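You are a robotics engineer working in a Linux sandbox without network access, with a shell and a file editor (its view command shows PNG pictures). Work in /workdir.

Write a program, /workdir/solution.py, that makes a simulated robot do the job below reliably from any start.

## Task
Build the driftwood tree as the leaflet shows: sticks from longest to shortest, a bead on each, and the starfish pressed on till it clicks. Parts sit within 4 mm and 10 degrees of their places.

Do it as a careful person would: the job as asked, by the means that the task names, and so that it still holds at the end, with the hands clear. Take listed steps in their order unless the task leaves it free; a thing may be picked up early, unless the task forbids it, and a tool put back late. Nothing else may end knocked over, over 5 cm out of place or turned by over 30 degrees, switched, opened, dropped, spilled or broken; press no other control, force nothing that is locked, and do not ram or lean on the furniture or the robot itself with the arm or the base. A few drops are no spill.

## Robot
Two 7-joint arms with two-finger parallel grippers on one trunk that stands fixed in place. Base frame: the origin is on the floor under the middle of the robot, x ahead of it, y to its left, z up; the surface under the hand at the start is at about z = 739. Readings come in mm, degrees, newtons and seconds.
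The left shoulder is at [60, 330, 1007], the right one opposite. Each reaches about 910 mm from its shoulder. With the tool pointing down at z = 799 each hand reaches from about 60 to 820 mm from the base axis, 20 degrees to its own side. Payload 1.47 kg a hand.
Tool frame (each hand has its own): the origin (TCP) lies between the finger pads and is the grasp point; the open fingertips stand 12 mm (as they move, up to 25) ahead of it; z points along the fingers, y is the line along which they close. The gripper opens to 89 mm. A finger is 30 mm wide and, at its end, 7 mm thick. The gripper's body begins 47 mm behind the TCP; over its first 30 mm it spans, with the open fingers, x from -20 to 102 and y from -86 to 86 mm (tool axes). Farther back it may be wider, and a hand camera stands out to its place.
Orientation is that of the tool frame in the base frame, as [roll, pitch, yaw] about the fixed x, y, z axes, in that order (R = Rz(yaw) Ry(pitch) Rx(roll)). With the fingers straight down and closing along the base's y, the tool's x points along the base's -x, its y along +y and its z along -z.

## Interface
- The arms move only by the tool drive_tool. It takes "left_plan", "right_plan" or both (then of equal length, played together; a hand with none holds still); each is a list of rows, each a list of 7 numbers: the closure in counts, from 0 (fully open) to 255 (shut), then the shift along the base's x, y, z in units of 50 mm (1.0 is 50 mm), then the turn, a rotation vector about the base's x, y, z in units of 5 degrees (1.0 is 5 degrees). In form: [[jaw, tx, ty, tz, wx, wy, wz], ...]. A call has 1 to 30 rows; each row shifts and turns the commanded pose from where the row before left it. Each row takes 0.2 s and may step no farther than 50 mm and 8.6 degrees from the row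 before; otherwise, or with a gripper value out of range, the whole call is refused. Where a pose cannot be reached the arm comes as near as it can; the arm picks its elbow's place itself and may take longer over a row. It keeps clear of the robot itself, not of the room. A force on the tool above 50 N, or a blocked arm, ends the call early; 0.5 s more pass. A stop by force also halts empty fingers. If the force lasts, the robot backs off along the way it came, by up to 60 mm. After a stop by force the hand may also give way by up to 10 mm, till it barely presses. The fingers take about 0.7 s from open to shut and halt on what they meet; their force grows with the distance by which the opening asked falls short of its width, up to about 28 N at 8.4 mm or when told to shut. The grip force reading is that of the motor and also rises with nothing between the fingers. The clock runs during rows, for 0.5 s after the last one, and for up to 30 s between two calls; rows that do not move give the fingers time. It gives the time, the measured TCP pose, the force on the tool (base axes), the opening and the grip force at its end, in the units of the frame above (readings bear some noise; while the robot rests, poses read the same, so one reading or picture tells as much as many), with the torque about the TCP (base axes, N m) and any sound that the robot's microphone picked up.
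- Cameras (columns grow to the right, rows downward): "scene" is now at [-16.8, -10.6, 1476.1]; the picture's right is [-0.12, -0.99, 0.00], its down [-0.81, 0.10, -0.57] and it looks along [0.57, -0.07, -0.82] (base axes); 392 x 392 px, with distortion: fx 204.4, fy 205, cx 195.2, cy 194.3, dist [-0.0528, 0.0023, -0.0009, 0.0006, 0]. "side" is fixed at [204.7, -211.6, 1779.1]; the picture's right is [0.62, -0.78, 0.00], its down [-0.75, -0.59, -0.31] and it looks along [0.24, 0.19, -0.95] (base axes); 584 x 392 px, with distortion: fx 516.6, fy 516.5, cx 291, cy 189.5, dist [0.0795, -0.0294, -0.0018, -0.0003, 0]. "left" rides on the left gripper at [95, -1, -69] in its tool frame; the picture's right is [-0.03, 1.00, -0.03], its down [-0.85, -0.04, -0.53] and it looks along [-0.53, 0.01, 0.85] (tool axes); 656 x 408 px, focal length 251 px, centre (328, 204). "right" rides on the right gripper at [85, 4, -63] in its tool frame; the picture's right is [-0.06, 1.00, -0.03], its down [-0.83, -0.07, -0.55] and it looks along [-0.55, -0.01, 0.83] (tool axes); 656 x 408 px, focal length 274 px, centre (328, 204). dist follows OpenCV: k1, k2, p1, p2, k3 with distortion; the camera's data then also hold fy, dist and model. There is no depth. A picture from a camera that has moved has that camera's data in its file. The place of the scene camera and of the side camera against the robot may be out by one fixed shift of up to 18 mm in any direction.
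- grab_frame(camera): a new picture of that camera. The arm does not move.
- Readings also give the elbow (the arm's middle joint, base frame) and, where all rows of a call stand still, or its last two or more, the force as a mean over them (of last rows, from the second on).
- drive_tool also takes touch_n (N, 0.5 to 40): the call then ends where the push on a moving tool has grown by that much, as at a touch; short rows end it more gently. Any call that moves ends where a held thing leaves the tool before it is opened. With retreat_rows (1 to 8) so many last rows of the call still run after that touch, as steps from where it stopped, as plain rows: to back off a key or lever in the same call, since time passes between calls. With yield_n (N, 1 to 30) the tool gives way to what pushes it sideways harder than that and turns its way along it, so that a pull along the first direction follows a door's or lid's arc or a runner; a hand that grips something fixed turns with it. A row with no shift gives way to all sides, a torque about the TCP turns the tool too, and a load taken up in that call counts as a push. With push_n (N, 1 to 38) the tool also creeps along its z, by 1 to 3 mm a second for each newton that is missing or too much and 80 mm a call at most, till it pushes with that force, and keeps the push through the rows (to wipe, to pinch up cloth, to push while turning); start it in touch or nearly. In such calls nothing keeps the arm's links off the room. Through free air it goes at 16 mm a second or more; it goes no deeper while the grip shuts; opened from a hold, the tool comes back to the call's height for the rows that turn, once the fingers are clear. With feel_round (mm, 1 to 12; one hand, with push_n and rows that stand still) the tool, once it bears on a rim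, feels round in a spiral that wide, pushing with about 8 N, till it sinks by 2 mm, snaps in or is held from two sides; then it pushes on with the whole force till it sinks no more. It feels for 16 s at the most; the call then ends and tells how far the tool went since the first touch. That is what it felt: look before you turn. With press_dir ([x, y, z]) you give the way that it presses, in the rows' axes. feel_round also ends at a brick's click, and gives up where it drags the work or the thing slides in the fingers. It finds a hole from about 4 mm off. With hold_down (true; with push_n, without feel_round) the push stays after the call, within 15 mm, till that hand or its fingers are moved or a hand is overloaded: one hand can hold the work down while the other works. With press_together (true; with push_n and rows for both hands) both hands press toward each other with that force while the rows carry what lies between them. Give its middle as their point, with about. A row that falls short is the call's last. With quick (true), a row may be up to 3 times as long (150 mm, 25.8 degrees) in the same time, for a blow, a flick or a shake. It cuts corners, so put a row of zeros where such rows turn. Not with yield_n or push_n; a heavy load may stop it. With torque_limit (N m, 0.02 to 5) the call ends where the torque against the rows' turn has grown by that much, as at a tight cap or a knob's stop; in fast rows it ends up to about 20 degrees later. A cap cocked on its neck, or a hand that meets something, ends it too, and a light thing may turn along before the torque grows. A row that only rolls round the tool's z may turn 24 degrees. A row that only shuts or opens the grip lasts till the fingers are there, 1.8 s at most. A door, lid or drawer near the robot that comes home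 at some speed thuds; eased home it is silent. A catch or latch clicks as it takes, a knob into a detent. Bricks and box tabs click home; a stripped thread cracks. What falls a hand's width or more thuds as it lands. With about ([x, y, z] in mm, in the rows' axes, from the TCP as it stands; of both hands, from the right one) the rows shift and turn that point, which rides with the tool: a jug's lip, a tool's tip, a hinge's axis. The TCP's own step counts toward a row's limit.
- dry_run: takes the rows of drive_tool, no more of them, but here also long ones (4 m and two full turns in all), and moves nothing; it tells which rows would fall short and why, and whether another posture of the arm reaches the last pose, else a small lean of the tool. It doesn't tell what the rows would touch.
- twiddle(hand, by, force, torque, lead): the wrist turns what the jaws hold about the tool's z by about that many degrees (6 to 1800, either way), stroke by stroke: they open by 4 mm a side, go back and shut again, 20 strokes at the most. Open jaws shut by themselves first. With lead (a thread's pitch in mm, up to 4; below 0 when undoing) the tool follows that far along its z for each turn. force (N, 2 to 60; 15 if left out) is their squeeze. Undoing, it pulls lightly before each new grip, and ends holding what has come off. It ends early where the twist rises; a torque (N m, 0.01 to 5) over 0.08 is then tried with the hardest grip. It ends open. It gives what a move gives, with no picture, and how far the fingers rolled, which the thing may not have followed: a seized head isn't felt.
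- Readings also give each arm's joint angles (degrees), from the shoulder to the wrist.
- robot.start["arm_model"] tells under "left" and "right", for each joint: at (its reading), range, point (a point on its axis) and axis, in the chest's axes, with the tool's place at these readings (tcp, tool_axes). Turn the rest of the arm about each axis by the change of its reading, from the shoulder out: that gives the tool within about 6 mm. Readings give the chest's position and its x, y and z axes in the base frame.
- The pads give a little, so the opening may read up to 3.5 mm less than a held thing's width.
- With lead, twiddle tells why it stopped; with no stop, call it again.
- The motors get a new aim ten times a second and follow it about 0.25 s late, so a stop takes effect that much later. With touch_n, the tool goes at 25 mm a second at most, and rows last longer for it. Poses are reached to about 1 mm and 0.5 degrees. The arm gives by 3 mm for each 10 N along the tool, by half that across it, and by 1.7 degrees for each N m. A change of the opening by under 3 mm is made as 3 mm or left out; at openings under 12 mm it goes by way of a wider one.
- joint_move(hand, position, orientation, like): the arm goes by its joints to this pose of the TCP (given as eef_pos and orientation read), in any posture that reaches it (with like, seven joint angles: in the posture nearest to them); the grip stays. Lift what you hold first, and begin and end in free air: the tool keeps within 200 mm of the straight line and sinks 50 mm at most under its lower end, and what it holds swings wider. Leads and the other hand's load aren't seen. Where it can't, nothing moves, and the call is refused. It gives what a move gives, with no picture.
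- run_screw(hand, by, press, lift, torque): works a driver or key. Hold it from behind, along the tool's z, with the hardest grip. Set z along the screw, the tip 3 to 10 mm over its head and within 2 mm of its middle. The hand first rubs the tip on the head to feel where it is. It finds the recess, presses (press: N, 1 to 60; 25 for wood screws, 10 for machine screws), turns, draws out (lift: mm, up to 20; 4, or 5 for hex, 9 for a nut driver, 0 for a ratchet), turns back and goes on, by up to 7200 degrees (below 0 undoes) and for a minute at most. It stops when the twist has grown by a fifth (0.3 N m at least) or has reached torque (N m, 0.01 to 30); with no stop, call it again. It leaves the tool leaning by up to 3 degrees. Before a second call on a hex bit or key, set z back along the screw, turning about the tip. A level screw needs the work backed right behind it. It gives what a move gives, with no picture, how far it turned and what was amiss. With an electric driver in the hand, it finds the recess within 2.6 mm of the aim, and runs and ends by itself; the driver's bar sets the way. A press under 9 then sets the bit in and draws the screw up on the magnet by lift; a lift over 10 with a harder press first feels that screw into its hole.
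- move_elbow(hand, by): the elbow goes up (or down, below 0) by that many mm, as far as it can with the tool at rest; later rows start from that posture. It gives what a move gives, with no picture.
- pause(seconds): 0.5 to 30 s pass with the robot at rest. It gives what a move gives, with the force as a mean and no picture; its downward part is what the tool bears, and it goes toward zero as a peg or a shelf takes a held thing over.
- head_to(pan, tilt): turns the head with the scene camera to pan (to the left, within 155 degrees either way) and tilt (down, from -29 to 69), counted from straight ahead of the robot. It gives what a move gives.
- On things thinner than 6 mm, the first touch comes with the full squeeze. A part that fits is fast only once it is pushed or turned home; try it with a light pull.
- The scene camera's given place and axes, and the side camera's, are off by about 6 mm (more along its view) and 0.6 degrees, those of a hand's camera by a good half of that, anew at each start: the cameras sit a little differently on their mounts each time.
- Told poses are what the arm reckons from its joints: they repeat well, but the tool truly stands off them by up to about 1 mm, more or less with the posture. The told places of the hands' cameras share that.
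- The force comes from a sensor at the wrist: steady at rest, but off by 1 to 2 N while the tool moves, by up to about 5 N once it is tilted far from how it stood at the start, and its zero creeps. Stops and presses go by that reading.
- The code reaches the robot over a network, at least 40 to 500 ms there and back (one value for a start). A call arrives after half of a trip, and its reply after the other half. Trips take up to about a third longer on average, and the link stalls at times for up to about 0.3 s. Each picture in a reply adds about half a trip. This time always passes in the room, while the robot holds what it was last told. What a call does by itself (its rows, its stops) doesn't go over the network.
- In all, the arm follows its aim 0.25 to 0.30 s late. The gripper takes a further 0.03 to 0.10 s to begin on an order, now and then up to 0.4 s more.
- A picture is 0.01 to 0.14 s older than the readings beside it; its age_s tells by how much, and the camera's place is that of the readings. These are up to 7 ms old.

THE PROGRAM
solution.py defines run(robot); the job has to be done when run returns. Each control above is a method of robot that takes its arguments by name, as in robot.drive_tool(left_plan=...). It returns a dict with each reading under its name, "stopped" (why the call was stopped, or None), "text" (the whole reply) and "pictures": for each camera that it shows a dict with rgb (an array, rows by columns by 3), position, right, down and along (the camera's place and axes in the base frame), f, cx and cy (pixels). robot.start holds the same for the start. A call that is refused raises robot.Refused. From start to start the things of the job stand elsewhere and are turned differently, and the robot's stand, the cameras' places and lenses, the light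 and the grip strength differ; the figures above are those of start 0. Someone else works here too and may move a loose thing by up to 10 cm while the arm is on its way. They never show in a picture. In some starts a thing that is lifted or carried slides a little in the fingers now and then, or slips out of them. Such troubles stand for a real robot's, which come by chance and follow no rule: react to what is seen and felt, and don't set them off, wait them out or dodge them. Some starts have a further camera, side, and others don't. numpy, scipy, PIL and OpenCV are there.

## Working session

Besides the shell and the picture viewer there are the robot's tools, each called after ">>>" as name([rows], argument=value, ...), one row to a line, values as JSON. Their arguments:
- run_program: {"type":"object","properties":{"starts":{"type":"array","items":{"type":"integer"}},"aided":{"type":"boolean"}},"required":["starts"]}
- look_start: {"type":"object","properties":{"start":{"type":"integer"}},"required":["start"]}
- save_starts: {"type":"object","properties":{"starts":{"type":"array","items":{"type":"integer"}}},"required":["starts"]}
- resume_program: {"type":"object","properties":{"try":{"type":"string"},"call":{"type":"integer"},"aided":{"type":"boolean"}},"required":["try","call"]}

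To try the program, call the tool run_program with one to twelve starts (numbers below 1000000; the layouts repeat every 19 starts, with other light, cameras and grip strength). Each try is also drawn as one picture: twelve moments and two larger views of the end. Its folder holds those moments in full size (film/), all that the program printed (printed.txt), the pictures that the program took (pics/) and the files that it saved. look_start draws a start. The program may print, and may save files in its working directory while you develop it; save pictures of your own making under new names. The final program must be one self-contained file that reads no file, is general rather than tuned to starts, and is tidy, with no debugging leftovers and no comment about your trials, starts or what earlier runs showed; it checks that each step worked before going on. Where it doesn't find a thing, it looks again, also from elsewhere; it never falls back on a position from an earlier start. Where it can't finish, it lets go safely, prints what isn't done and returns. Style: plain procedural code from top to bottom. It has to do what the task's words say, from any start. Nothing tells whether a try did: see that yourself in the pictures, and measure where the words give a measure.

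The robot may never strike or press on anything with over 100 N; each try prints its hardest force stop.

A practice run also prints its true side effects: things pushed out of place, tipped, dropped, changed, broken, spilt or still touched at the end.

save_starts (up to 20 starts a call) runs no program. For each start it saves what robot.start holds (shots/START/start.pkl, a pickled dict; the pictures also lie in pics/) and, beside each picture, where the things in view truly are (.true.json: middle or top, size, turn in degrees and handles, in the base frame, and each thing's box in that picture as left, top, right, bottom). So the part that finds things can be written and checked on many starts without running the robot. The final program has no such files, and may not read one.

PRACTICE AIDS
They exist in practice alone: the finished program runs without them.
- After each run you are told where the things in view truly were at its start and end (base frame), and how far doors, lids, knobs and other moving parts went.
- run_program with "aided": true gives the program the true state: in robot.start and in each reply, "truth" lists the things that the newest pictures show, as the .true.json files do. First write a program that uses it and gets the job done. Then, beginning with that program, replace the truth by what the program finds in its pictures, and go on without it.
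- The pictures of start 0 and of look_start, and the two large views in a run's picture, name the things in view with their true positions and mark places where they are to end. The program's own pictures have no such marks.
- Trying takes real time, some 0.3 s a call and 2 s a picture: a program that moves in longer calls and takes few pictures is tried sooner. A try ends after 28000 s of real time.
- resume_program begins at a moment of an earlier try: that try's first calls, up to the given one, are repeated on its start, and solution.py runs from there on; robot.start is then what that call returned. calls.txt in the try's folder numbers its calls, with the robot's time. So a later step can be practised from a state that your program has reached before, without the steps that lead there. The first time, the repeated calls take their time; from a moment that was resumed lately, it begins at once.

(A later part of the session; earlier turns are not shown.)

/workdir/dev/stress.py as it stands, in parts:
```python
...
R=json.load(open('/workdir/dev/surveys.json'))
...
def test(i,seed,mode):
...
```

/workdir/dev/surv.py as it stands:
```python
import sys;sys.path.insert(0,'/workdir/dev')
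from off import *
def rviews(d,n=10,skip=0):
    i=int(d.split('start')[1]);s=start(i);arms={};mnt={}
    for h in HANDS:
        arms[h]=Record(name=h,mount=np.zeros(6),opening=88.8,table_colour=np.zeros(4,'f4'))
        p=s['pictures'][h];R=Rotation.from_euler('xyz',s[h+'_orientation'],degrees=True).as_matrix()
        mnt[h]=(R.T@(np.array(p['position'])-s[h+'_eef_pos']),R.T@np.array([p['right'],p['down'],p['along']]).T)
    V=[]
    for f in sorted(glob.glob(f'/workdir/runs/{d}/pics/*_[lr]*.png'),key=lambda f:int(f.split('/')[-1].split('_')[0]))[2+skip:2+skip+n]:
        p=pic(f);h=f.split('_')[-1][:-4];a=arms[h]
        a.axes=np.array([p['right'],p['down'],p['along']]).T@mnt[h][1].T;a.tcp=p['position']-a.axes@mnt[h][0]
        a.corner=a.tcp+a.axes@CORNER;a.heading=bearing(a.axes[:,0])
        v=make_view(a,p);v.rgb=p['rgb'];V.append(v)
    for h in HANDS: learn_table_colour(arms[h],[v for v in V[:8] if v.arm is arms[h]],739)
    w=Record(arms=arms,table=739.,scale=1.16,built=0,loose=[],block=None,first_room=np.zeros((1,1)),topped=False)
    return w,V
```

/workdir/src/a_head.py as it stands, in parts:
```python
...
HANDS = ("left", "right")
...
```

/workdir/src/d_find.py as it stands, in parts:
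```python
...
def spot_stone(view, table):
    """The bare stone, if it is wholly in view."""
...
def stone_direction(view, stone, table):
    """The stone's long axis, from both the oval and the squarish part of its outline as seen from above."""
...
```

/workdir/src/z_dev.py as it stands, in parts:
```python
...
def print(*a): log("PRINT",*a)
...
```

```bash
cd /workdir && cat src/d_find.py
```

```text
# ---------------------------------------------------------------- finding things in pictures

def dark_spot(view, xy, z, reach):
    """The most hole-like spot within reach of xy on the level z, and how much darker it is than all round it."""
    step, half = 0.5, reach + 7
    light = sample(view, lattice(xy - half, (2 * half, 2 * half), z, step))[..., 2]
    light = cv2.GaussianBlur(light, (0, 0), 1.3 / step)
    around = [np.roll(light, np.int32(np.round(level(a)[:2] * 6.5 / step)), (0, 1)) for a in range(0, 360, 30)]
    inner = np.s_[14:-14, 14:-14]
    depth = (np.mean(around, 0) - light)[inner]
    cell = np.unravel_index(depth.argmax(), depth.shape)
    return xy - reach + np.array(cell) * step, (np.sort(around, 0)[2] - light)[inner][cell]


def spot_parts(view, table):
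    """The sticks and beads that lie wholly in view on the table, hole up."""
    z = table + 7
    values = sample(view, lattice(AREA_ORIGIN, AREA_SIZE, z))
    place = camera(view)[0]
    on_table = cv2.erode(convex_hull(bare_table([view], table)), disc(5)) & (values[..., 3] > 0.5)
    found = []
    for colour, tint in tints(values).items():
        for cells in patches((tint > 1) & on_table, 15):
            if not 220 < len(cells) < 10000:
                continue
            part, around = outline(cells + AREA_ORIGIN), surroundings(values, cells, 5)
            slant = (part.xy - place[:2]) / (place[2] - z)
            if around[:, 3].min() < 0.5 or is_table(around).mean() < 0.5 or np.hypot(*slant) > 0.95:
                continue
            part.warm, part.green = np.median(values[tuple(cells.T)][:, :2], 0)
            if part.length < 28 + 12 * np.hypot(*slant) and part.warm < 0.55:
                part.kind, part.colour = "bead", colour
            elif (colour == "white" and 0.35 < part.warm < 0.85
                  and part.length > 48 and part.breadth < 36 + 10 * np.hypot(*slant)):
                part.kind, part.colour = "stick", "wood"
                part.length -= 1.5 + 6 * abs(slant @ level(part.yaw)[:2])  # blur and the end faces add this much
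            else:
                continue
            part.hole, depth = dark_spot(view, part.xy, table + HEIGHT[part.kind], 6)
            if depth > 0.08 and apart(part.hole, part.xy) < 4.5:
                part.view, part.slant, part.pixel = view, np.hypot(*slant), project(view, at(part.xy, z))
                part.stray = False
                found.append(part)
    return found


def spot_stray(views, world, model, taken):
    """A stick or bead like the model, however it has come to lie: on its side, against other things or
    at the table's edge. The map taken marks where other things are known to be."""
    values = np.array([sample(view, lattice(AREA_ORIGIN, AREA_SIZE, world.table + 10, CELL)) for view in views])
    alike = np.exp(-(((values[..., :2] - [model.warm, model.green]) / 0.22) ** 2).sum(-1))
    alike = (alike * values[..., 3]).sum(0) / (values[..., 3].sum(0) + 0.2)
    on_table = cv2.dilate(np.uint8(world.table_top), disc(2 * TABLE_MARGIN / CELL))
    alike *= np.where(taken, 0.3, np.where(on_table, 1, 0.5))
    half = (model.length - 20) / 2 if model.kind == "stick" else 0
    offsets = CELL * (np.dstack(np.indices((141, 141))) - 70)
    scores = []
    for yaw in range(0, 180, 4):
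        along, across = offsets @ level(yaw)[:2], offsets @ level(yaw + 90)[:2]
        away = np.hypot(np.maximum(abs(along) - half, 0), across) / world.scale
        core, rim = away < 7, (17 < away) & (away < 23)
        scores.append(cv2.filter2D(alike, -1, core / core.sum() - 0.7 * rim / rim.sum()))
    turn, *cell = np.unravel_index(np.argmax(scores), np.shape(scores))
    stray = changed(model, xy=AREA_ORIGIN + CELL * np.array(cell), yaw=4 * turn, stray=True, match=np.max(scores))
    return stray if stray.match > 0.35 else None


def is_piece_of(part, stick):
    """Whether a sighting of a stick shows only some of a longer one."""
    along, across = np.array([level(stick.yaw), level(stick.yaw + 90)])[:, :2] @ (part.xy - stick.xy)
    lies_on_it = abs(along) < stick.length / 2 and abs(across) < 10
    return lies_on_it and part.kind == "stick" and part.length < stick.length - 15


def group_sightings(views, table, within):
    """For each part its sightings in these views, the most upright one first."""
    groups = []
    for part in sorted((part for view in views for part in spot_parts(view, table)), key=lambda part: part.slant):
        same = [group for group in groups if group[0].colour == part.colour and apart(group[0].xy, part.xy) < within]
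        if same:
            same[0].append(part)
        elif not any(is_piece_of(part, group[0]) for group in groups):
            groups.append([part])
    return groups


def spot_fingertips(views):
    """The pixels at which one camera's views show the outer corners of the open fingertips."""
    step, reach, leg = 0.25, 12, 6
    across, along = np.mgrid[-leg:leg + step:step, -leg:leg + step:step]
    edges = [np.sign(a) * (abs(a) < 1.6) * (b < 0) for a, b in ((across, along), (along, across + 3))]
    across, along = np.mgrid[-reach - leg:reach + leg:step, -reach - leg:reach + leg:step]
    pixels = []
    for tip in FINGERTIPS:
        points = tip + np.dstack([0 * along, np.sign(tip[1]) * across, along])
        light = np.mean([sample(view, view.tcp + points @ view.axes.T)[..., 2] for view in views], 0)
        scores = np.prod([ndimage.correlate(light, edge).clip(0) for edge in edges], 0)
        pixels.append(project(views[0], views[0].tcp + views[0].axes @ points.reshape(-1, 3)[scores.argmax()]))
    return np.array(pixels)


def calibrate(world, views):
    """Finds the table's height and the cameras' mounts that make all sightings of each part agree
    and that put the fingertips where the pictures show them."""
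    per_arm = [[view for view in views if view.arm is arm] for arm in world.arms.values()]
    tips = [(own[0], spot_fingertips(own)) for own in per_arm if own]
    groups = [group for group in group_sightings(views, world.table, 22) if len(group) > 1]
    if len(groups) < 5:
        raise Trouble("too few parts are in sight")

    def misfit(guess):
        world.arms["left"].mount, world.arms["right"].mount, world.table = guess[:6], guess[6:12], guess[12]
        errors = [guess[:12] / np.tile([3, 3, 3, 0.35, 0.35, 0.35], 2)]
        for view, pixels in tips:
            errors.append((project(view, view.tcp + FINGERTIPS @ view.axes.T) - pixels).ravel() / 0.7)
        for group in groups:
            places = np.array([on_level(part.view, part.pixel, world.table + HEIGHT[part.kind] / 2) for part in group])
            errors.append((places - places.mean(0))[:, :2].ravel() / 0.6)
        return np.concatenate(errors)

    rough = optimize.least_squares(misfit, np.r_[np.zeros(12), world.table], loss="soft_l1").x
    misfit(optimize.least_squares(misfit, rough, loss="cauchy").x)


def spot_stone(view, table):
    """The bare stone, if it is wholly in view."""
    z = table + STONE_HEIGHT / 2
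    values = sample(view, lattice(AREA_ORIGIN, AREA_SIZE, z))
    for cells in patches((values[..., 0] > 0.16) & (values[..., 3] > 0.5), 41):
        stone, around = outline(cells + AREA_ORIGIN), surroundings(values, cells, 6)
        stands_free = around[:, 3].min() > 0.5 and is_table(around).mean() > 0.7
        if stands_free and 110 < stone.length < 165 and 90 < stone.breadth:
            place = camera(view)[0]
            stone.slant, stone.warm = apart(stone.xy, place) / (place[2] - z), np.median(values[tuple(cells.T)][:, 0])
            return stone
    return None


def stone_direction(view, stone, table):
    """The stone's long axis, from both the oval and the squarish part of its outline as seen from above."""
    turns, radii = np.arange(0, 360, 3), np.arange(0.28, 0.6, 0.002) * stone.length
    directions = np.array([[level(stone.yaw + turn)] for turn in turns])
    rays = at(stone.xy, table + STONE_HEIGHT / 2) + radii[:, None] * directions
    waves = np.fft.rfft(radii[(sample(view, rays)[..., 0] > 0.6 * stone.warm).argmin(1)])
    return stone.yaw - np.degrees(np.angle(waves[2]) / 2 + np.clip(np.angle(-waves[4]), -0.6, 0.6) / 4) / 2


def redness(values):
    return values[..., 0] / 2 - values[..., 1]


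def orange_masks(values):
    """Where samples show the starfish, by several measures, as its hue varies and the wooden block's is near to it."""
    shares = [tint / max(np.percentile(tint, 98), 1) for tint in (redness(values) / 0.45, values[..., 0])]
    return [np.interp(share, ramp, (0, 1)) for share in shares for ramp in ((0.6, 0.78), (0.73, 0.85))]


def star_arms(scale):
    """Points on each of the starfish's five arms about its centre; it spans x and stands along z."""
    arm = np.array([(wide * np.cos(a), thick * np.sin(a), out) for a in np.arange(8) * np.pi / 4
                    for out, wide, thick in ((0, 8, 7), (11, 8, 5.5), (20, 6, 4), (30.3, 2.2, 1.5))])
    return scale * np.array([Rotation.from_euler("y", 72 * n, degrees=True).apply(arm) for n in range(5)])


def fit_star(views, centre, yaws, scale, kind="star"):
    """Shifts and turns a starfish, upright or fallen, till it covers the orange of the views best."""
    crops, arms = [], star_arms(scale) if kind == "star" else star_arms(scale)[..., [2, 0, 1]]
    for view in views:
        reach = 50 * scale * view.lens[0, 0] / np.linalg.norm(centre - view.told_place)
        low = np.int32(np.maximum(project(view, centre) - reach, 0))
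        high = np.int32(project(view, centre) + reach)
        crops.append((view, low, orange_masks(view.image[low[1]:high[1], low[0]:high[0]] - view.arm.table_colour)))

    def mismatch(guess):
        points = at(guess, centre[2]) + arms @ Rotation.from_euler("z", guess[2], degrees=True).as_matrix().T
        overlaps = []
        for view, low, masks in crops:
            drawn = np.zeros(np.array(masks[0].shape) * 3, np.uint8)
            for pixels in project(view, points):
                cv2.fillConvexPoly(drawn, cv2.convexHull(np.int32((pixels - low) * 3 + 1.5)), 255)
            drawn = cv2.resize(drawn, masks[0].shape[::-1], interpolation=cv2.INTER_AREA) / 255
            overlaps.append(max(np.minimum(drawn, seen).sum() / (np.maximum(drawn, seen).sum() + 1) for seen in masks))
        return 1 - np.mean(overlaps)

    guess = min((np.r_[centre[:2], yaw] for yaw in yaws), key=mismatch)
    for steps in ((4, 4, 12), (-1.5, -1.5, -4)):
        simplex = guess + np.vstack([np.zeros(3), np.diag(steps)])
        guess = optimize.minimize(mismatch, guess, method="Nelder-Mead",
                                  options={"initial_simplex": simplex, "xatol": 0.1, "maxfev": 120}).x
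    return Record(kind=kind, colour="orange", number=0, xy=guess[:2], yaw=guess[2], length=STAR_SPAN * scale,
                  stray=kind != "star", match=1 - mismatch(guess))


def star_foot(world, xy):
    """How high over the table a starfish stands at this place: it is first found on its block."""
    return BLOCK_HEIGHT * world.scale if world.block is None or apart(xy, world.block) < 35 else 0.0


def star_centre(world, xy, kind="star"):
    height = star_foot(world, xy) + STAR_CENTRE * world.scale if kind == "star" else HEIGHT[kind] * world.scale / 2
    return at(xy, world.table + height)


def top_arm_direction(views, star, world):
    """Which way the arm of a fallen starfish points that lies opposite its brass socket."""
    def brass(yaw):
        socket = star_centre(world, star.xy, star.kind) - 0.8 * STAR_CENTRE * world.scale * level(yaw) + 4 * CIRCLE
        return np.mean([sample(view, socket)[:, :2] for view in views])

    return max(star.yaw + np.arange(0, 360, 72), key=brass)


def spot_star(views, world):
    """The starfish, standing or fallen: the most star-shaped of the orange things."""
    step, fits = 3, []
    for kind, height in (("star", BLOCK_HEIGHT + STAR_CENTRE), ("fallen star", HEIGHT["fallen star"] / 2)):
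        points = lattice(AREA_ORIGIN, AREA_SIZE, world.table + height * world.scale, step)
        values = np.array([sample(view, points) for view in views])
        orange = np.interp(np.maximum(redness(values), 0.4 * values[..., 0]), (0.33, 0.6), (0, 1))
        votes = (orange * values[..., 3]).sum(0) / (values[..., 3].sum(0) + 1)
        votes = cv2.GaussianBlur(votes, (0, 0), 4 / step)
        for cell in np.argwhere((votes > 0.3) & (votes == ndimage.maximum_filter(votes, 60 // step))):
            point = star_centre(world, points[tuple(cell)], kind)
            clear = [view for view in views if sample(view, point + star_arms(1.4))[..., 3].min() > 0.5]
            clear = sorted(clear, key=lambda view: apart(view.told_place, point))[:3]
            if clear:
                fits.append(fit_star(clear, point, range(0, 180, 15), world.scale, kind))
                if kind != "star":
                    fits[-1].yaw = top_arm_direction(clear, fits[-1], world)
    fits = [fit for fit in fits
            if fit.match > 0.6 + 0.1 * fit.stray and on_map(world.first_room, fit.xy) < CLUTTER_HEIGHT]
    return max(fits, key=lambda fit: fit.match, default=None)


def rim_contrast(view, centres, radius):
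    """Inside less outside all round level circles about these centres: (..., direction, channel)."""
    inside, outside = (sample(view, centres[..., None, :] + (radius + d) * CIRCLE) for d in (-0.7, 0.7))
    return (inside - outside)[..., :3]


def spot_hole_in_hand(views, kind, scale):
    """Where the held part's hole is from the fingertips' corner, ahead and to the left, and how distinct it is."""
    rims = [(HOLE_RADIUS, HEIGHT[kind]), (HOLE_RADIUS, 0)] + [(WIDTH[kind] / 2, 0.7 * HEIGHT[kind])] * (kind == "bead")
    shifts = lattice((-8, -1.4), (16.1, 2.9), -GRIP_HEIGHT, 0.2)
    scores = []
    for view in views:
        centres = view.corner + shifts @ np.array([level(view.heading), level(view.heading + 90), UP])
        for radius, height in rims:
            edge = np.linalg.norm(rim_contrast(view, centres + height * scale * UP, radius * scale), axis=-1)
            scores.append((edge / (edge + 0.2)).mean(-1))
    scores = np.mean(scores, 0)
    return shifts.reshape(-1, 3)[scores.argmax(), :2].astype(float), scores.max()


def spot_rod_tip(views, guess, reach, scale):
    """The rod's shiny tip, a small bright disc on which the views agree, and how distinct it is.
    The farther from the guess, the more distinct it has to be."""
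    step, half = 0.25, reach + 5
    origin = guess[:2] - half
    places = guess + np.mgrid[-reach:reach:step, -reach:reach:step, -7:7:0.5].reshape(3, -1).T
    scores = 0
    for view in views:
        edge = rim_contrast(view, lattice(origin, (2 * half, 2 * half), guess[2], step), ROD_RADIUS * scale)[..., 2]
        cells = (on_level(view, project(view, places), guess[2])[:, :2] - origin) / step
        scores = scores + ndimage.map_coordinates((edge / (abs(edge) + 0.15)).mean(-1), cells.T, order=1) / len(views)
    best = np.argmax(scores + 0.25 * np.exp(-((places - guess) ** 2).sum(1) / 25))
    return places[best], scores[best]


def bare_table(views, table):
    """The map of where some view shows the table's top, a cell for each square mm."""
    bare = np.zeros(AREA_SIZE, np.uint8)
    for view in views:
        shown = is_table(cv2.blur(sample(view, lattice(AREA_ORIGIN, AREA_SIZE, table + 5)), (3, 3)))
        for cells in patches(shown, 7):
            if len(cells) > 8000:
                bare[tuple(cells.T)] = 1
    labels, _ = ndimage.label(bare)
    return labels == 1 + np.bincount(labels.ravel(), minlength=2)[1:].argmax()


def spot_leaflet(bare, stone):
    """The middle and direction of the leaflet's lower edge: where the bare table ends behind the stone."""
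    columns = np.arange(-110, 111) + int(stone.xy[1] - AREA_ORIGIN[1])
    rows = len(bare) - bare[::-1, columns].argmax(0)
    slope = np.median(rows[100:] - rows[:-100]) / 100
    point = AREA_ORIGIN + [np.median(rows - slope * (columns - columns.mean())), columns.mean()]
    yaw = -np.degrees(np.arctan(slope))
    ends = []
    for side in (90, -90):
        line = point + 25 * level(yaw)[:2] + np.outer(np.arange(400), level(yaw + side)[:2])
        ends.append(line[ndimage.map_coordinates(bare, (line - AREA_ORIGIN).T, order=0).argmax()])
    return Record(xy=np.mean(ends, 0) - 25 * level(yaw)[:2], yaw=yaw)


def on_leaflet(world, across, upward):
    """Points of the leaflet's sheet, given from its left edge and from its lower one."""
    leaflet, slope = world.leaflet, np.radians(LEAFLET_SLOPE)
    up = level(leaflet.yaw) * np.cos(slope) + UP * np.sin(slope)
    return (at(leaflet.xy, world.table + 3) + (across[..., None] - LEAFLET_SIZE[0] / 2) * level(leaflet.yaw - 90)
            + upward[..., None] * up)


def read_bead_colours(view, world):
    """The colour of the bead that each of the leaflet's steps 2 to 8 calls for."""
    upward, across = np.mgrid[-16:16, -22:22]
    colours = []
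    for cell in range(1, 8):
        values = sample(view, on_leaflet(world, across + 73 + 100 * (cell % 4), upward + 262 - 88 * (cell // 4)))
        if values[..., 3].mean() < 0.9:
            return None
        values = cv2.GaussianBlur(values - np.median(values, (0, 1)), (0, 0), 2)
        colours.append("green" if values[..., 1].max() > 0.17 else "blue" if values[..., 0].min() < -0.4 else "white")
    return colours
```

View /workdir/runs/058_start141/film.png

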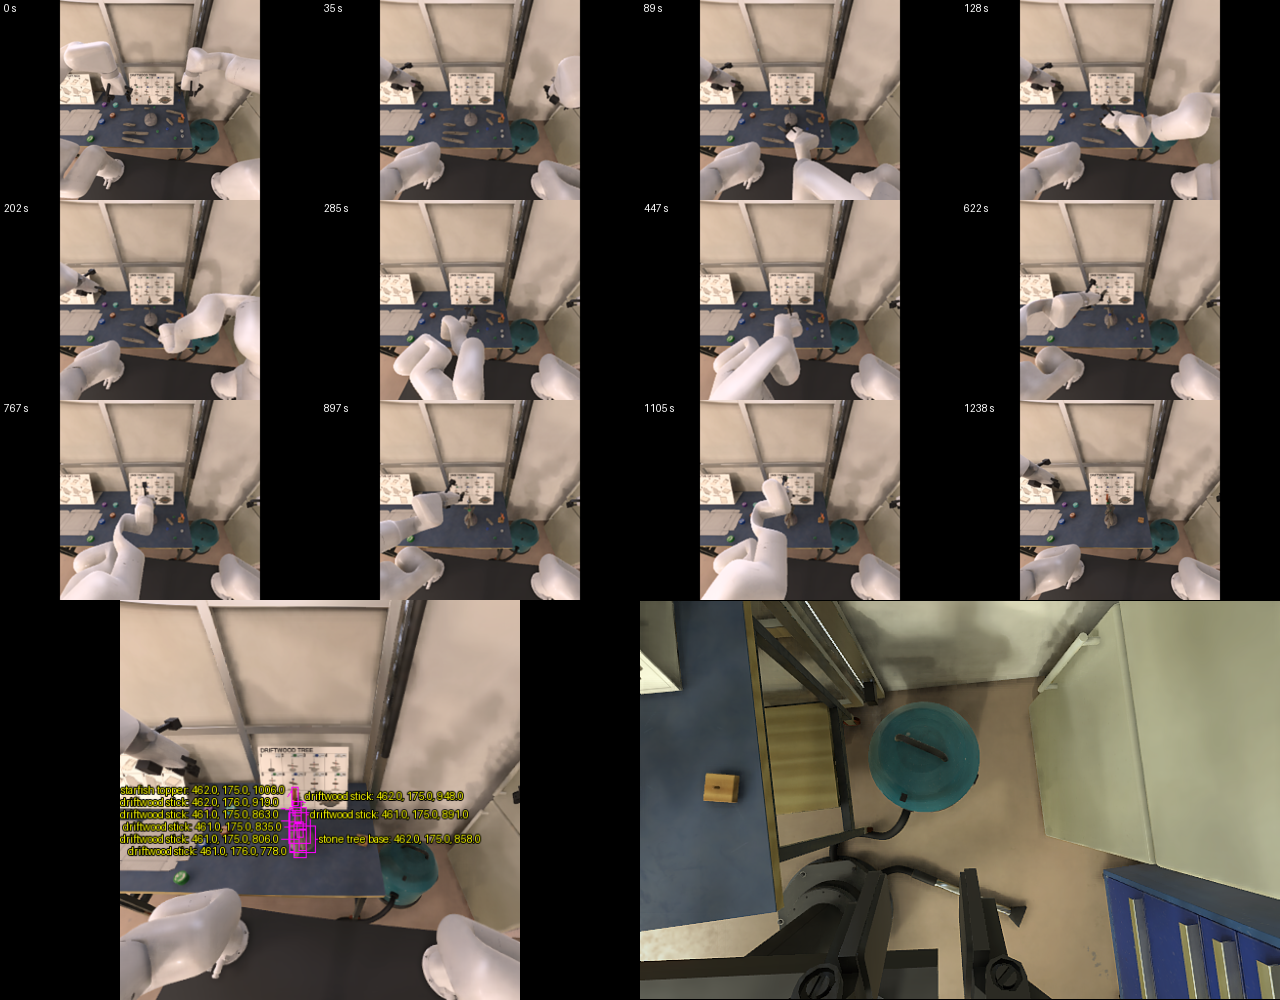

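```bash
cd /workdir && sed -n 28,60p runs/058_start141/calls.txt; cat dev/off.py; ls dev; cat dev/stress.sh; python - <<'E'
from PIL import Image
a=Image.open('runs/058_start141/pics/038_right.png'); b=Image.open('runs/058_start141/pics/042_right.png')
im=Image.new('RGB',(1312,816)); im.paste(a.resize((1312,816),Image.LANCZOS),(0,0)); im.save('/tmp/stone141.png')
E
```

```text
28 36.6 s grab_frame
29 45.0 s joint_move
30 46.2 s pause
31 46.4 s grab_frame
32 53.0 s joint_move
33 54.2 s pause
34 54.4 s grab_frame
35 59.7 s joint_move
36 59.9 s dry_run
37 62.2 s drive_tool
38 63.4 s pause
39 63.6 s grab_frame
40 64.9 s pause
41 65.8 s drive_tool
42 67.0 s pause
43 70.0 s drive_tool
44 72.8 s drive_tool
45 73.7 s drive_tool
46 75.3 s drive_tool
47 76.6 s drive_tool
48 78.5 s drive_tool
49 81.4 s drive_tool
50 82.0 s dry_run
51 85.9 s drive_tool
52 88.6 s drive_tool
53 90.3 s drive_tool
54 91.7 s drive_tool
55 92.8 s drive_tool
56 95.7 s drive_tool
57 99.0 s joint_move
58 100.6 s drive_tool
59 101.8 s pause
60 102.0 s grab_frame
import sys;sys.path.insert(0,'/workdir/dev')
from util import *
def load(*names):
    g={}
    exec(compile(''.join(open(f).read() for f in sorted(glob.glob('/workdir/src/[a-y]_*.py'))),'src','exec'),g);return g
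G=load();globals().update({k:v for k,v in G.items() if not k.startswith('__')})
def views(i,run='010'):
    d=start(i);arms={};mnt={}
    for h in HANDS:
        arms[h]=Record(name=h,mount=np.zeros(6),opening=88.8,table_colour=np.zeros(4,'f4'))
        p=d['pictures'][h];R=Rotation.from_euler('xyz',d[h+'_orientation'],degrees=True).as_matrix()
        mnt[h]=(R.T@(np.array(p['position'])-d[h+'_eef_pos']),R.T@np.array([p['right'],p['down'],p['along']]).T)
    V=[]
    for f in sorted(glob.glob(f'/workdir/runs/{run}_start{i}/pics/*_[lr]*.png'))[2:]:
        p=pic(f);h=f.split('_')[-1][:-4];a=arms[h]
        a.axes=np.array([p['right'],p['down'],p['along']]).T@mnt[h][1].T;a.tcp=p['position']-a.axes@mnt[h][0]
        a.corner=a.tcp+a.axes@CORNER;a.heading=bearing(a.axes[:,0])
        v=make_view(a,p);v.rgb=p['rgb'];V.append(v)
    for h in HANDS: learn_table_colour(arms[h],[v for v in V if v.arm is arms[h]],739)
    return arms,V
def pview(f,arms):
    r,q=pickle.load(open(f,'rb'));h,p=list(r['pictures'].items())[0];a=arms[h]
    a.tcp=np.array(q[h+'_eef_pos']);a.axes=Rotation.from_euler('xyz',q[h+'_orientation'],degrees=True).as_matrix();a.opening=q[h+'_gripper_width']
    a.corner=a.tcp+a.axes@CORNER;a.heading=bearing(a.axes[:,0])
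    v=make_view(a,p);v.rgb=p['rgb'];v.corner=a.tcp+a.axes@CORNER;v.truth=r.get('truth');return v
def rgbat(v,P,gain=1.):
    return np.clip(cv2.remap(v.rgb[:,:,::-1].copy(),project(v,P).astype('f4'),None,cv2.INTER_LINEAR)*gain,0,255).astype('u1')
def runviews(d,pick=lambda m:True):
    M=pickle.load(open(f'/workdir/runs/{d}/views.pkl','rb'));F=sorted(glob.glob(f'/workdir/runs/{d}/pics/*_[lr]*.png'),key=lambda f:int(f.split('/')[-1].split('_')[0]))[-len(M):];V=[]
    for m,f in zip(M,F):
        if not pick(m):continue
        a=Record(name=m['hand'],mount=m['mount'],opening=m['opening'],table_colour=m['colour'],tcp=m['tcp'],axes=m['axes'],heading=m['heading'],corner=m['tcp']+m['axes']@CORNER)
        p=pic(f);v=make_view(a,p);v.rgb=p['rgb'];v.m=Record(**m);V.append(v)
    return V
aimviews.py
bendstat.py
both.sh
build.sh
cal.py
colstat.py
drops.py
ed.py
ev.sh
faults.py
fk.py
flip.py
inhand.py
leaf.py
lg.sh
lib0.py
lib1.py
lib2.py
lr.sh
maps.py
mc.py
mkresume.py
off.py
over_sim.py
plan_sim.py
rims.py
rodslip.py
seatstat.py
sheet.py
show.py
slip.py
staronly.py
starstat.py
stone_chk.py
stone_h.py
stress.py
stress.sh
sum.sh
surv.py
survey_chk.py
surveys.json
t1.py
t2.py
t3.py
t4.py
t5.py
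t6.py
t7.py
t8.py
t9.py
tips.py
tipstat.py
tiptest.py
top.py
tr.py
turnstat.py
util.py
why.py
worlds.py
wraps.py
#!/bin/bash
export OMP_NUM_THREADS=1 OPENBLAS_NUM_THREADS=1
python /workdir/dev/stress.py $1 $2 0 > /tmp/s0.txt 2>&1 & python /workdir/dev/stress.py $1 $2 1 > /tmp/s1.txt 2>&1; wait; cat /tmp/s0.txt /tmp/s1.txt | cut -c1-260 | head -${3:-30}
```

View /tmp/stone141.png

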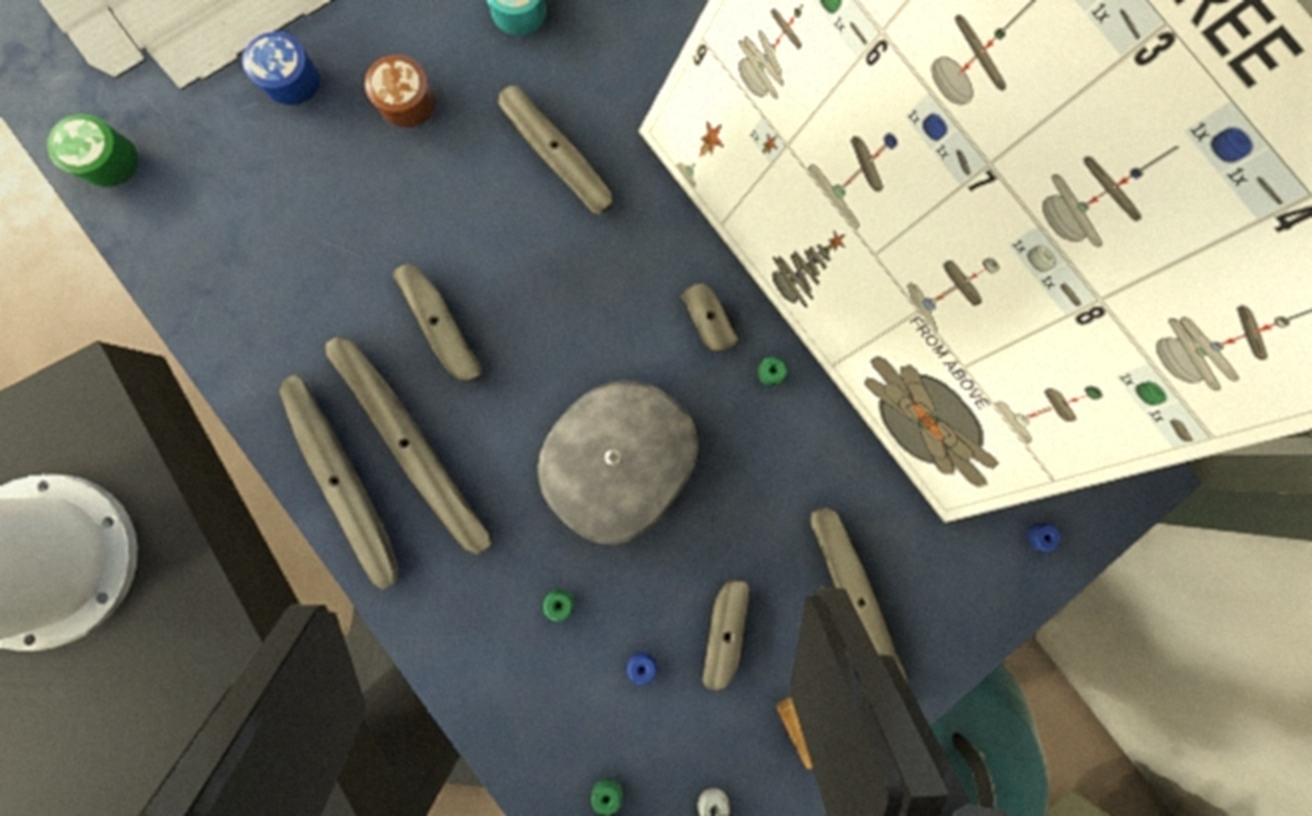

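```bash
cd /workdir && cat dev/stress.py dev/util.py; head -c 600 dev/surveys.json; cat runs/058_start141/pics/038_right.json
```

```text
# stress.py SEED [starts...]: survey vision on altered pictures, against the truth
import sys;sys.path.insert(0,'/workdir/dev')
import surv,off
from surv import *
cv2.setNumThreads(1)
R=json.load(open('/workdir/dev/surveys.json'))
def alter(w,V,rng,mode):
    desc=[];L0=rng.uniform(3.9,4.55);W0=rng.uniform(-.48,-.02);G0=rng.uniform(-.1,.1)
    if mode=='hot': L0=rng.uniform(4.6,4.95);W0=rng.choice([-.05,-.1,-.45])
    if mode=='dark': L0=rng.uniform(3.8,4.0)
    for h in HANDS:
        tc=w.arms[h].table_colour;dl=L0+rng.uniform(-.08,.08)-tc[2];dw=W0+rng.uniform(-.05,.05)-tc[0];dg=G0+rng.uniform(-.04,.04)-tc[1]
        gain=np.exp(dl+np.array([dw/2-dg/3,2*dg/3,-dw/2-dg/3]));bl=rng.uniform(.01,.7);nz=rng.uniform(0,3)
        desc.append('L%.2f w%.2f g%.2f b%.1f n%.1f'%(tc[2]+dl,tc[0]+dw,tc[1]+dg,bl,nz))
        for k,v in enumerate(V):
            if v.arm.name!=h: continue
            rgb=np.uint8(np.clip(cv2.GaussianBlur((v.rgb+6.)*gain-6,(0,0),bl)+rng.normal(0,nz,v.rgb.shape)+.5,0,255))
            a=v.arm;a.tcp,a.axes,a.corner,a.heading=v.tcp,v.axes,v.corner,v.heading
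            V[k]=make_view(a,dict(rgb=rgb,position=v.told_place,right=v.told_axes[:,0],down=v.told_axes[:,1],along=v.told_axes[:,2],f=v.lens[0,0],cx=v.lens[0,2]+.5,cy=v.lens[1,2]+.5));V[k].rgb=rgb
        learn_table_colour(w.arms[h],[v for v in V[:8] if v.arm.name==h],739)
    return ' | '.join(desc)
def prep(i,seed,mode):
    w,V=rviews(R[str(i)]);desc=alter(w,V,np.random.default_rng([seed,i]),mode) if mode!='plain' else ''
    return w,V,desc
def test(i,seed,mode):
    w,V,desc=prep(i,seed,mode);rest=V[8:]
    G['sweep']=lambda *a:V[:8];G['look_from']=lambda *a:rest.pop(0);w.colours=None;err=''
    fits=[];G['fit_star']=lambda *a:(fits.append(fit_star(*a)),fits[-1])[1]
    try:G['first_survey'](w,0)
    except Trouble as e: err=str(e)
    T=truth(i);b=[t for t in T if 'base' in t['name']][0];o=[]
    for t in T:
        if t is b or t['name'][:3] not in('dri','sea','sta'): continue
        p=min(w.loose,key=lambda p:apart(p.xy,t['centre']),default=None)
        if not p or apart(p.xy,t['centre'])>3.5 or p.kind[:4] not in t['name']: o.append('%s%s'%(t['name'][:5],t['centre'][:2]))
        elif p.kind!='bead' and abs(wrap(p.yaw-t['yaw'],180))>7:o.append('yaw %s %d'%(p.kind,wrap(p.yaw-t['yaw'],180)))
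    nums=sorted(p.number for p in w.loose if p.kind=='stick')
    if nums!=list(range(7)):o.append(str([int(n) for n in nums]))
    sc=[t for t in T if 'star' in t['name']][0]['centre'];ok=lambda f:f.kind=='star' and apart(f.xy,sc)<6
    sm=[round(float(max([f.match for f in fits if ok(f)==k],default=0)),2) for k in(True,False)]
    st=getattr(w,'stone',None);dy=wrap(st.yaw-b['yaw'],180) if st else 99
    return w,V,dict(i=i,sm=sm,err=err,bad=o,dy=round(float(dy),1),col=''.join(c[0] for c in w.colours or []),desc=desc,leaf=getattr(w,'leaflet',None) and np.r_[w.leaflet.xy,w.leaflet.yaw].round().tolist(),table=round(float(w.table-b['foot_top_z'][0]),1))
if __name__=='__main__':
    seed,mode,half=int(sys.argv[1]),sys.argv[2],int(sys.argv[3])
    import os
    ref={r['i']:r for h in(0,1) if os.path.exists(f'/tmp/plain{h}.json') for r in json.load(open(f'/tmp/plain{h}.json'))};out=[]
    for i in sorted(map(int,R))[half::2]:
        r=test(i,seed,mode)[2];out.append(r);f=ref.get(i,r)
        if r['err'] or r['bad'] or abs(r['dy'])>3 or r['col']!=f['col'] or abs(r['table'])>4.5 or abs(np.subtract(r['leaf'],f['leaf'])).max()>8: print(*r.values(),f['leaf'] if r['leaf'] and abs(np.subtract(r['leaf'],f['leaf'])).max()>8 else '',flush=True)
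    print('done',mode,len(out),'stone yaw rms %.1f'%np.sqrt(np.mean([r['dy']**2 for r in out if r['dy']<90])),'star low',sorted((r['sm'][0],r['i']) for r in out)[:3],'false high',sorted((r['sm'][1],r['i']) for r in out)[-3:])
    if mode=='plain': json.dump(out,open(f'/tmp/plain{half}.json','w'))
import json,glob,pickle,numpy as np,cv2
def truth(i):
    T={}
    for f in glob.glob(f'/workdir/shots/{i}/pics/*.true.json'):
        for t in json.load(open(f))['things']:
            T[(t['name'],tuple(t['centre']))]=t
    return sorted(T.values(),key=lambda t:(t['name'],-t['size'][0]))
def start(i): return pickle.load(open(f'/workdir/shots/{i}/start.pkl','rb'))
def ray(p,u,v):
    K=np.array([[p['f'],0,p['cx']],[0,p.get('fy',p['f']),p['cy']],[0,0,1.]])
    x,y=cv2.undistortPoints(np.array([[[u,v]]],float),K,np.array(p.get('dist',[0]*5),float))[0,0]
    d=np.array(p['along'])+x*np.array(p['right'])+y*np.array(p['down'])
    return np.array(p['position']),d/np.linalg.norm(d)
def tri(rs):
    A=sum(np.eye(3)-np.outer(d,d) for o,d in rs);b=sum((np.eye(3)-np.outer(d,d))@o for o,d in rs)
    return np.linalg.solve(A,b)
def proj(p,X):
    d=np.asarray(X,float)-p['position']; z=d@p['along']
    return np.stack([p['cx']+p['f']*(d@p['right'])/z,p['cy']+p['f']*(d@p['down'])/z],-1)
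def plane(p,o,a,b,ra,rb,s):
    A,B=np.meshgrid(np.arange(ra[0],ra[1],1/s),np.arange(rb[0],rb[1],1/s))
    uv=proj(p,np.array(o)+A[...,None]*np.array(a)+B[...,None]*np.array(b)).astype(np.float32)
    return cv2.remap(p['rgb'][:,:,::-1].copy(),uv[...,0],uv[...,1],cv2.INTER_CUBIC)
def ld(f):
    r,q=pickle.load(open(f,'rb'));return list(r['pictures'].values())[0],q
def grid(im,ra,rb,s,st=10):
    o=im.copy()
    for x in range(ra[0],ra[1],st):
        cv2.line(o,(int((x-ra[0])*s),0),(int((x-ra[0])*s),9999),(0,0,255) if x==0 else (0,255,255),1)
    for x in range(rb[0],rb[1],st):
        cv2.line(o,(0,int((x-rb[0])*s)),(9999,int((x-rb[0])*s)),(0,0,255) if x==0 else (0,255,255),1)
    return cv2.addWeighted(o,.35,im,.65,0)
def pic(f):
    p=json.load(open(f[:-4]+'.json')); p={k:(np.array(v) if isinstance(v,list) else v) for k,v in p.items()}
    p['rgb']=cv2.imread(f)[:,:,::-1].copy(); return p
{"11": "017_start11", "12": "017_start12", "18": "017_start18", "5": "016_start5", "0": "017_start0", "1": "017_start1", "2": "017_start2", "10": "020_start10", "13": "020_start13", "3": "019_start3", "4": "019_start4", "6": "020_start6", "7": "020_start7", "8": "031_start8", "9": "020_start9", "14": "020_start14", "15": "031_start15", "19": "027_start19", "24": "028_start24", "20": "028_start20", "21": "031_start21", "30": "031_start30", "31": "031_start31", "35": "031_start35", "36": "031_start36", "37": "031_start37", "38": "031_start38", "22": "033_start22", "25": "033_start25", "28": "032{"position": [461.8, 176.3, 1195.3], "right": [0.8553, -0.5154, 0.0531], "down": [-0.51, -0.8556, -0.089], "along": [0.0913, 0.049, -0.9946], "f": 278.5, "cx": 328.0, "cy": 204.0, "age_s": 0.044}
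```

>>> save_starts(starts=[131,132,133,134,135,136,137,138,139,140,141,142])

```text
shots/131: start.pkl, pics/000_scene.true.json, pics/000_right.true.json, pics/000_left.true.json, pics/000_side.true.json
shots/132: start.pkl, pics/000_scene.true.json, pics/000_right.true.json, pics/000_left.true.json, pics/000_side.true.json
shots/133: start.pkl, pics/000_scene.true.json, pics/000_right.true.json, pics/000_left.true.json, pics/000_side.true.json
shots/134: start.pkl, pics/000_scene.true.json, pics/000_right.true.json, pics/000_left.true.json, pics/000_side.true.json
shots/135: start.pkl, pics/000_scene.true.json, pics/000_right.true.json, pics/000_left.true.json, pics/000_side.true.json
shots/136: start.pkl, pics/000_scene.true.json, pics/000_right.true.json, pics/000_left.true.json, pics/000_side.true.json
shots/137: start.pkl, pics/000_scene.true.json, pics/000_right.true.json, pics/000_left.true.json, pics/000_side.true.json
shots/138: start.pkl, pics/000_scene.true.json, pics/000_right.true.json, pics/000_left.true.json, pics/000_side.true.json
shots/139: start.pkl, pics/000_scene.true.json, pics/000_right.true.json, pics/000_left.true.json, pics/000_side.true.json
shots/140: start.pkl, pics/000_scene.true.json, pics/000_right.true.json, pics/000_left.true.json, pics/000_side.true.json
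shots/141: start.pkl, pics/000_scene.true.json, pics/000_right.true.json, pics/000_left.true.json, pics/000_side.true.json
shots/142: start.pkl, pics/000_scene.true.json, pics/000_right.true.json, pics/000_left.true.json, pics/000_side.true.json
```

```bash
cd /workdir && cat dev/surv.py; cat > /tmp/s141.py <<'E'
import sys;sys.path.insert(0,'/workdir/dev')
from stress import *
R['141']='058_start141'
w,V,r=test(141,0,'plain');print(r)
for k,v in enumerate(V):
    s=spot_stone(v,w.table)
    if s: print(k,v.arm.name,np.round(s.xy),round(s.yaw,1),round(s.length),round(s.breadth),round(s.slant,2),round(s.warm,2),round(stone_direction(v,s,w.table),1))
E
python /tmp/s141.py
```

```text
import sys;sys.path.insert(0,'/workdir/dev')
from off import *
def rviews(d,n=10,skip=0):
    i=int(d.split('start')[1]);s=start(i);arms={};mnt={}
    for h in HANDS:
        arms[h]=Record(name=h,mount=np.zeros(6),opening=88.8,table_colour=np.zeros(4,'f4'))
        p=s['pictures'][h];R=Rotation.from_euler('xyz',s[h+'_orientation'],degrees=True).as_matrix()
        mnt[h]=(R.T@(np.array(p['position'])-s[h+'_eef_pos']),R.T@np.array([p['right'],p['down'],p['along']]).T)
    V=[]
    for f in sorted(glob.glob(f'/workdir/runs/{d}/pics/*_[lr]*.png'),key=lambda f:int(f.split('/')[-1].split('_')[0]))[2+skip:2+skip+n]:
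        p=pic(f);h=f.split('_')[-1][:-4];a=arms[h]
        a.axes=np.array([p['right'],p['down'],p['along']]).T@mnt[h][1].T;a.tcp=p['position']-a.axes@mnt[h][0]
        a.corner=a.tcp+a.axes@CORNER;a.heading=bearing(a.axes[:,0])
        v=make_view(a,p);v.rgb=p['rgb'];V.append(v)
    for h in HANDS: learn_table_colour(arms[h],[v for v in V[:8] if v.arm is arms[h]],739)
    w=Record(arms=arms,table=739.,scale=1.16,built=0,loose=[],block=None,first_room=np.zeros((1,1)),topped=False)
    return w,V
{'i': 141, 'sm': [0.77, 0.57], 'err': '', 'bad': [], 'dy': -0.6, 'col': 'gbwgbwg', 'desc': '', 'leaf': [643.0, 200.0, 6.0], 'table': -0.2}
0 left [461. 176.] 17.8 132 113 0.2 0.36 18.1
2 left [463. 176.] 18.1 132 113 0.32 0.36 19.5
5 right [462. 175.] 24.9 132 118 0.48 0.35 22.7
8 right [462. 175.] 17.2 131 113 0.01 0.35 19.4
```

```bash
cd /workdir && sed -n 60,125p runs/058_start141/calls.txt | tr '\n' ';'; ls runs/058_start141/pics/*.png | sed 's/.*\///' | head -50 | tr '\n' ' '; cat >> /tmp/s141.py <<'E'
w2,V2=rviews('058_start141',n=40)
F=sorted(glob.glob('/workdir/runs/058_start141/pics/*_[lr]*.png'),key=lambda f:int(f.split('/')[-1].split('_')[0]))[2:]
for h in HANDS: w2.arms[h].mount=w.arms[h].mount
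print()
for k,v in enumerate(V2):
    s=spot_stone(v,w.table)
    if s and k>9: print(k,F[k][-13:],np.round(s.xy),round(s.yaw,1),round(s.length),round(s.breadth),round(s.slant,2),round(s.warm,2),round(stone_direction(v,s,w.table),1))
E
python /tmp/s141.py
```

```text
60 102.0 s grab_frame;61 103.4 s joint_move;62 104.6 s pause;63 104.8 s grab_frame;64 108.0 s joint_move;65 108.2 s dry_run;66 110.4 s drive_tool;67 111.6 s pause;68 111.7 s grab_frame;69 113.0 s pause;70 114.5 s drive_tool;71 115.7 s pause;72 118.7 s drive_tool;73 121.3 s drive_tool;74 122.2 s drive_tool;75 123.5 s drive_tool;76 124.9 s drive_tool;77 126.4 s drive_tool;78 127.7 s drive_tool;79 128.8 s drive_tool;80 130.2 s drive_tool;81 132.0 s joint_move;82 133.3 s drive_tool;83 134.5 s pause;84 134.7 s grab_frame;85 137.6 s joint_move;86 138.7 s pause;87 138.9 s grab_frame;88 141.3 s joint_move;89 142.5 s pause;90 142.7 s grab_frame;91 144.9 s joint_move;92 146.1 s pause;93 146.3 s grab_frame;94 148.0 s joint_move;95 149.2 s pause;96 149.4 s grab_frame;97 152.4 s joint_move;98 154.7 s joint_move;99 155.9 s pause;100 156.1 s grab_frame;101 158.5 s joint_move;102 159.7 s pause;103 159.9 s grab_frame;104 162.1 s joint_move;105 163.3 s pause;106 163.4 s grab_frame;107 165.2 s joint_move;108 166.4 s pause;109 166.6 s grab_frame;110 171.1 s joint_move;111 172.3 s pause;112 172.5 s grab_frame;113 180.5 s joint_move;114 183.9 s joint_move;115 184.1 s dry_run;116 187.0 s drive_tool;117 188.2 s pause;118 189.1 s drive_tool;119 190.3 s pause;120 192.7 s drive_tool;121 197.8 s drive_tool;122 198.7 s drive_tool;123 200.3 s drive_tool;124 202.4 s drive_tool;125 203.8 s drive_tool;000_left.png 000_right.png 000_scene.png 000_side.png 007_left.png 011_left.png 014_left.png 018_left.png 023_right.png 026_right.png 030_right.png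 034_right.png 038_right.png 042_right.png 048_right.png 076_right.png 079_right.png 085_right.png 105_right.png 108_right.png 112_right.png 115_right.png 118_right.png 123_left.png 126_left.png 130_left.png 133_left.png 137_left.png 165_right.png 174_left.png 187_left.png 191_left.png 214_right.png 228_right.png 231_right.png 249_left.png 269_left.png 279_left.png 292_left.png 295_left.png 313_right.png 326_right.png 329_right.png 344_right.png 364_right.png 374_right.png 394_right.png 400_left.png 413_left.png 416_left.png {'i': 141, 'sm': [0.77, 0.57], 'err': '', 'bad': [], 'dy': -0.6, 'col': 'gbwgbwg', 'desc': '', 'leaf': [643.0, 200.0, 6.0], 'table': -0.2}
0 left [461. 176.] 17.8 132 113 0.2 0.36 18.1
2 left [463. 176.] 18.1 132 113 0.32 0.36 19.5
5 right [462. 175.] 24.9 132 118 0.48 0.35 22.7
8 right [462. 175.] 17.2 131 113 0.01 0.35 19.4

11 076_right.png [461. 175.] 16.4 131 114 0.11 0.34 17.4
12 079_right.png [461. 175.] 15.9 133 114 0.27 0.35 17.9
14 105_right.png [453. 177.] -4.7 158 121 0.09 0.35 -1.1
16 112_right.png [453. 177.] -1.0 159 122 0.46 0.35 1.7
21 /130_left.png [454. 178.] -3.5 159 120 0.26 0.36 0.9
23 /137_left.png [453. 177.] -3.3 160 120 0.01 0.36 0.5
24 165_right.png [461. 175.] 16.4 133 114 0.27 0.35 18.6
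28 214_right.png [464. 178.] 20.7 144 115 0.67 0.35 33.6
```

```bash
cd /workdir && python - <<'E'
from PIL import Image
im=Image.new('RGB',(1312,1224))
for k,n in enumerate(['079_right','085_right','105_right','137_left','165_right','174_left']):
    im.paste(Image.open(f'runs/058_start141/pics/{n}.png'),(656*(k%2),408*(k//2)))
im.save('/tmp/stone141b.png')
E
```

```text
(no output)
```

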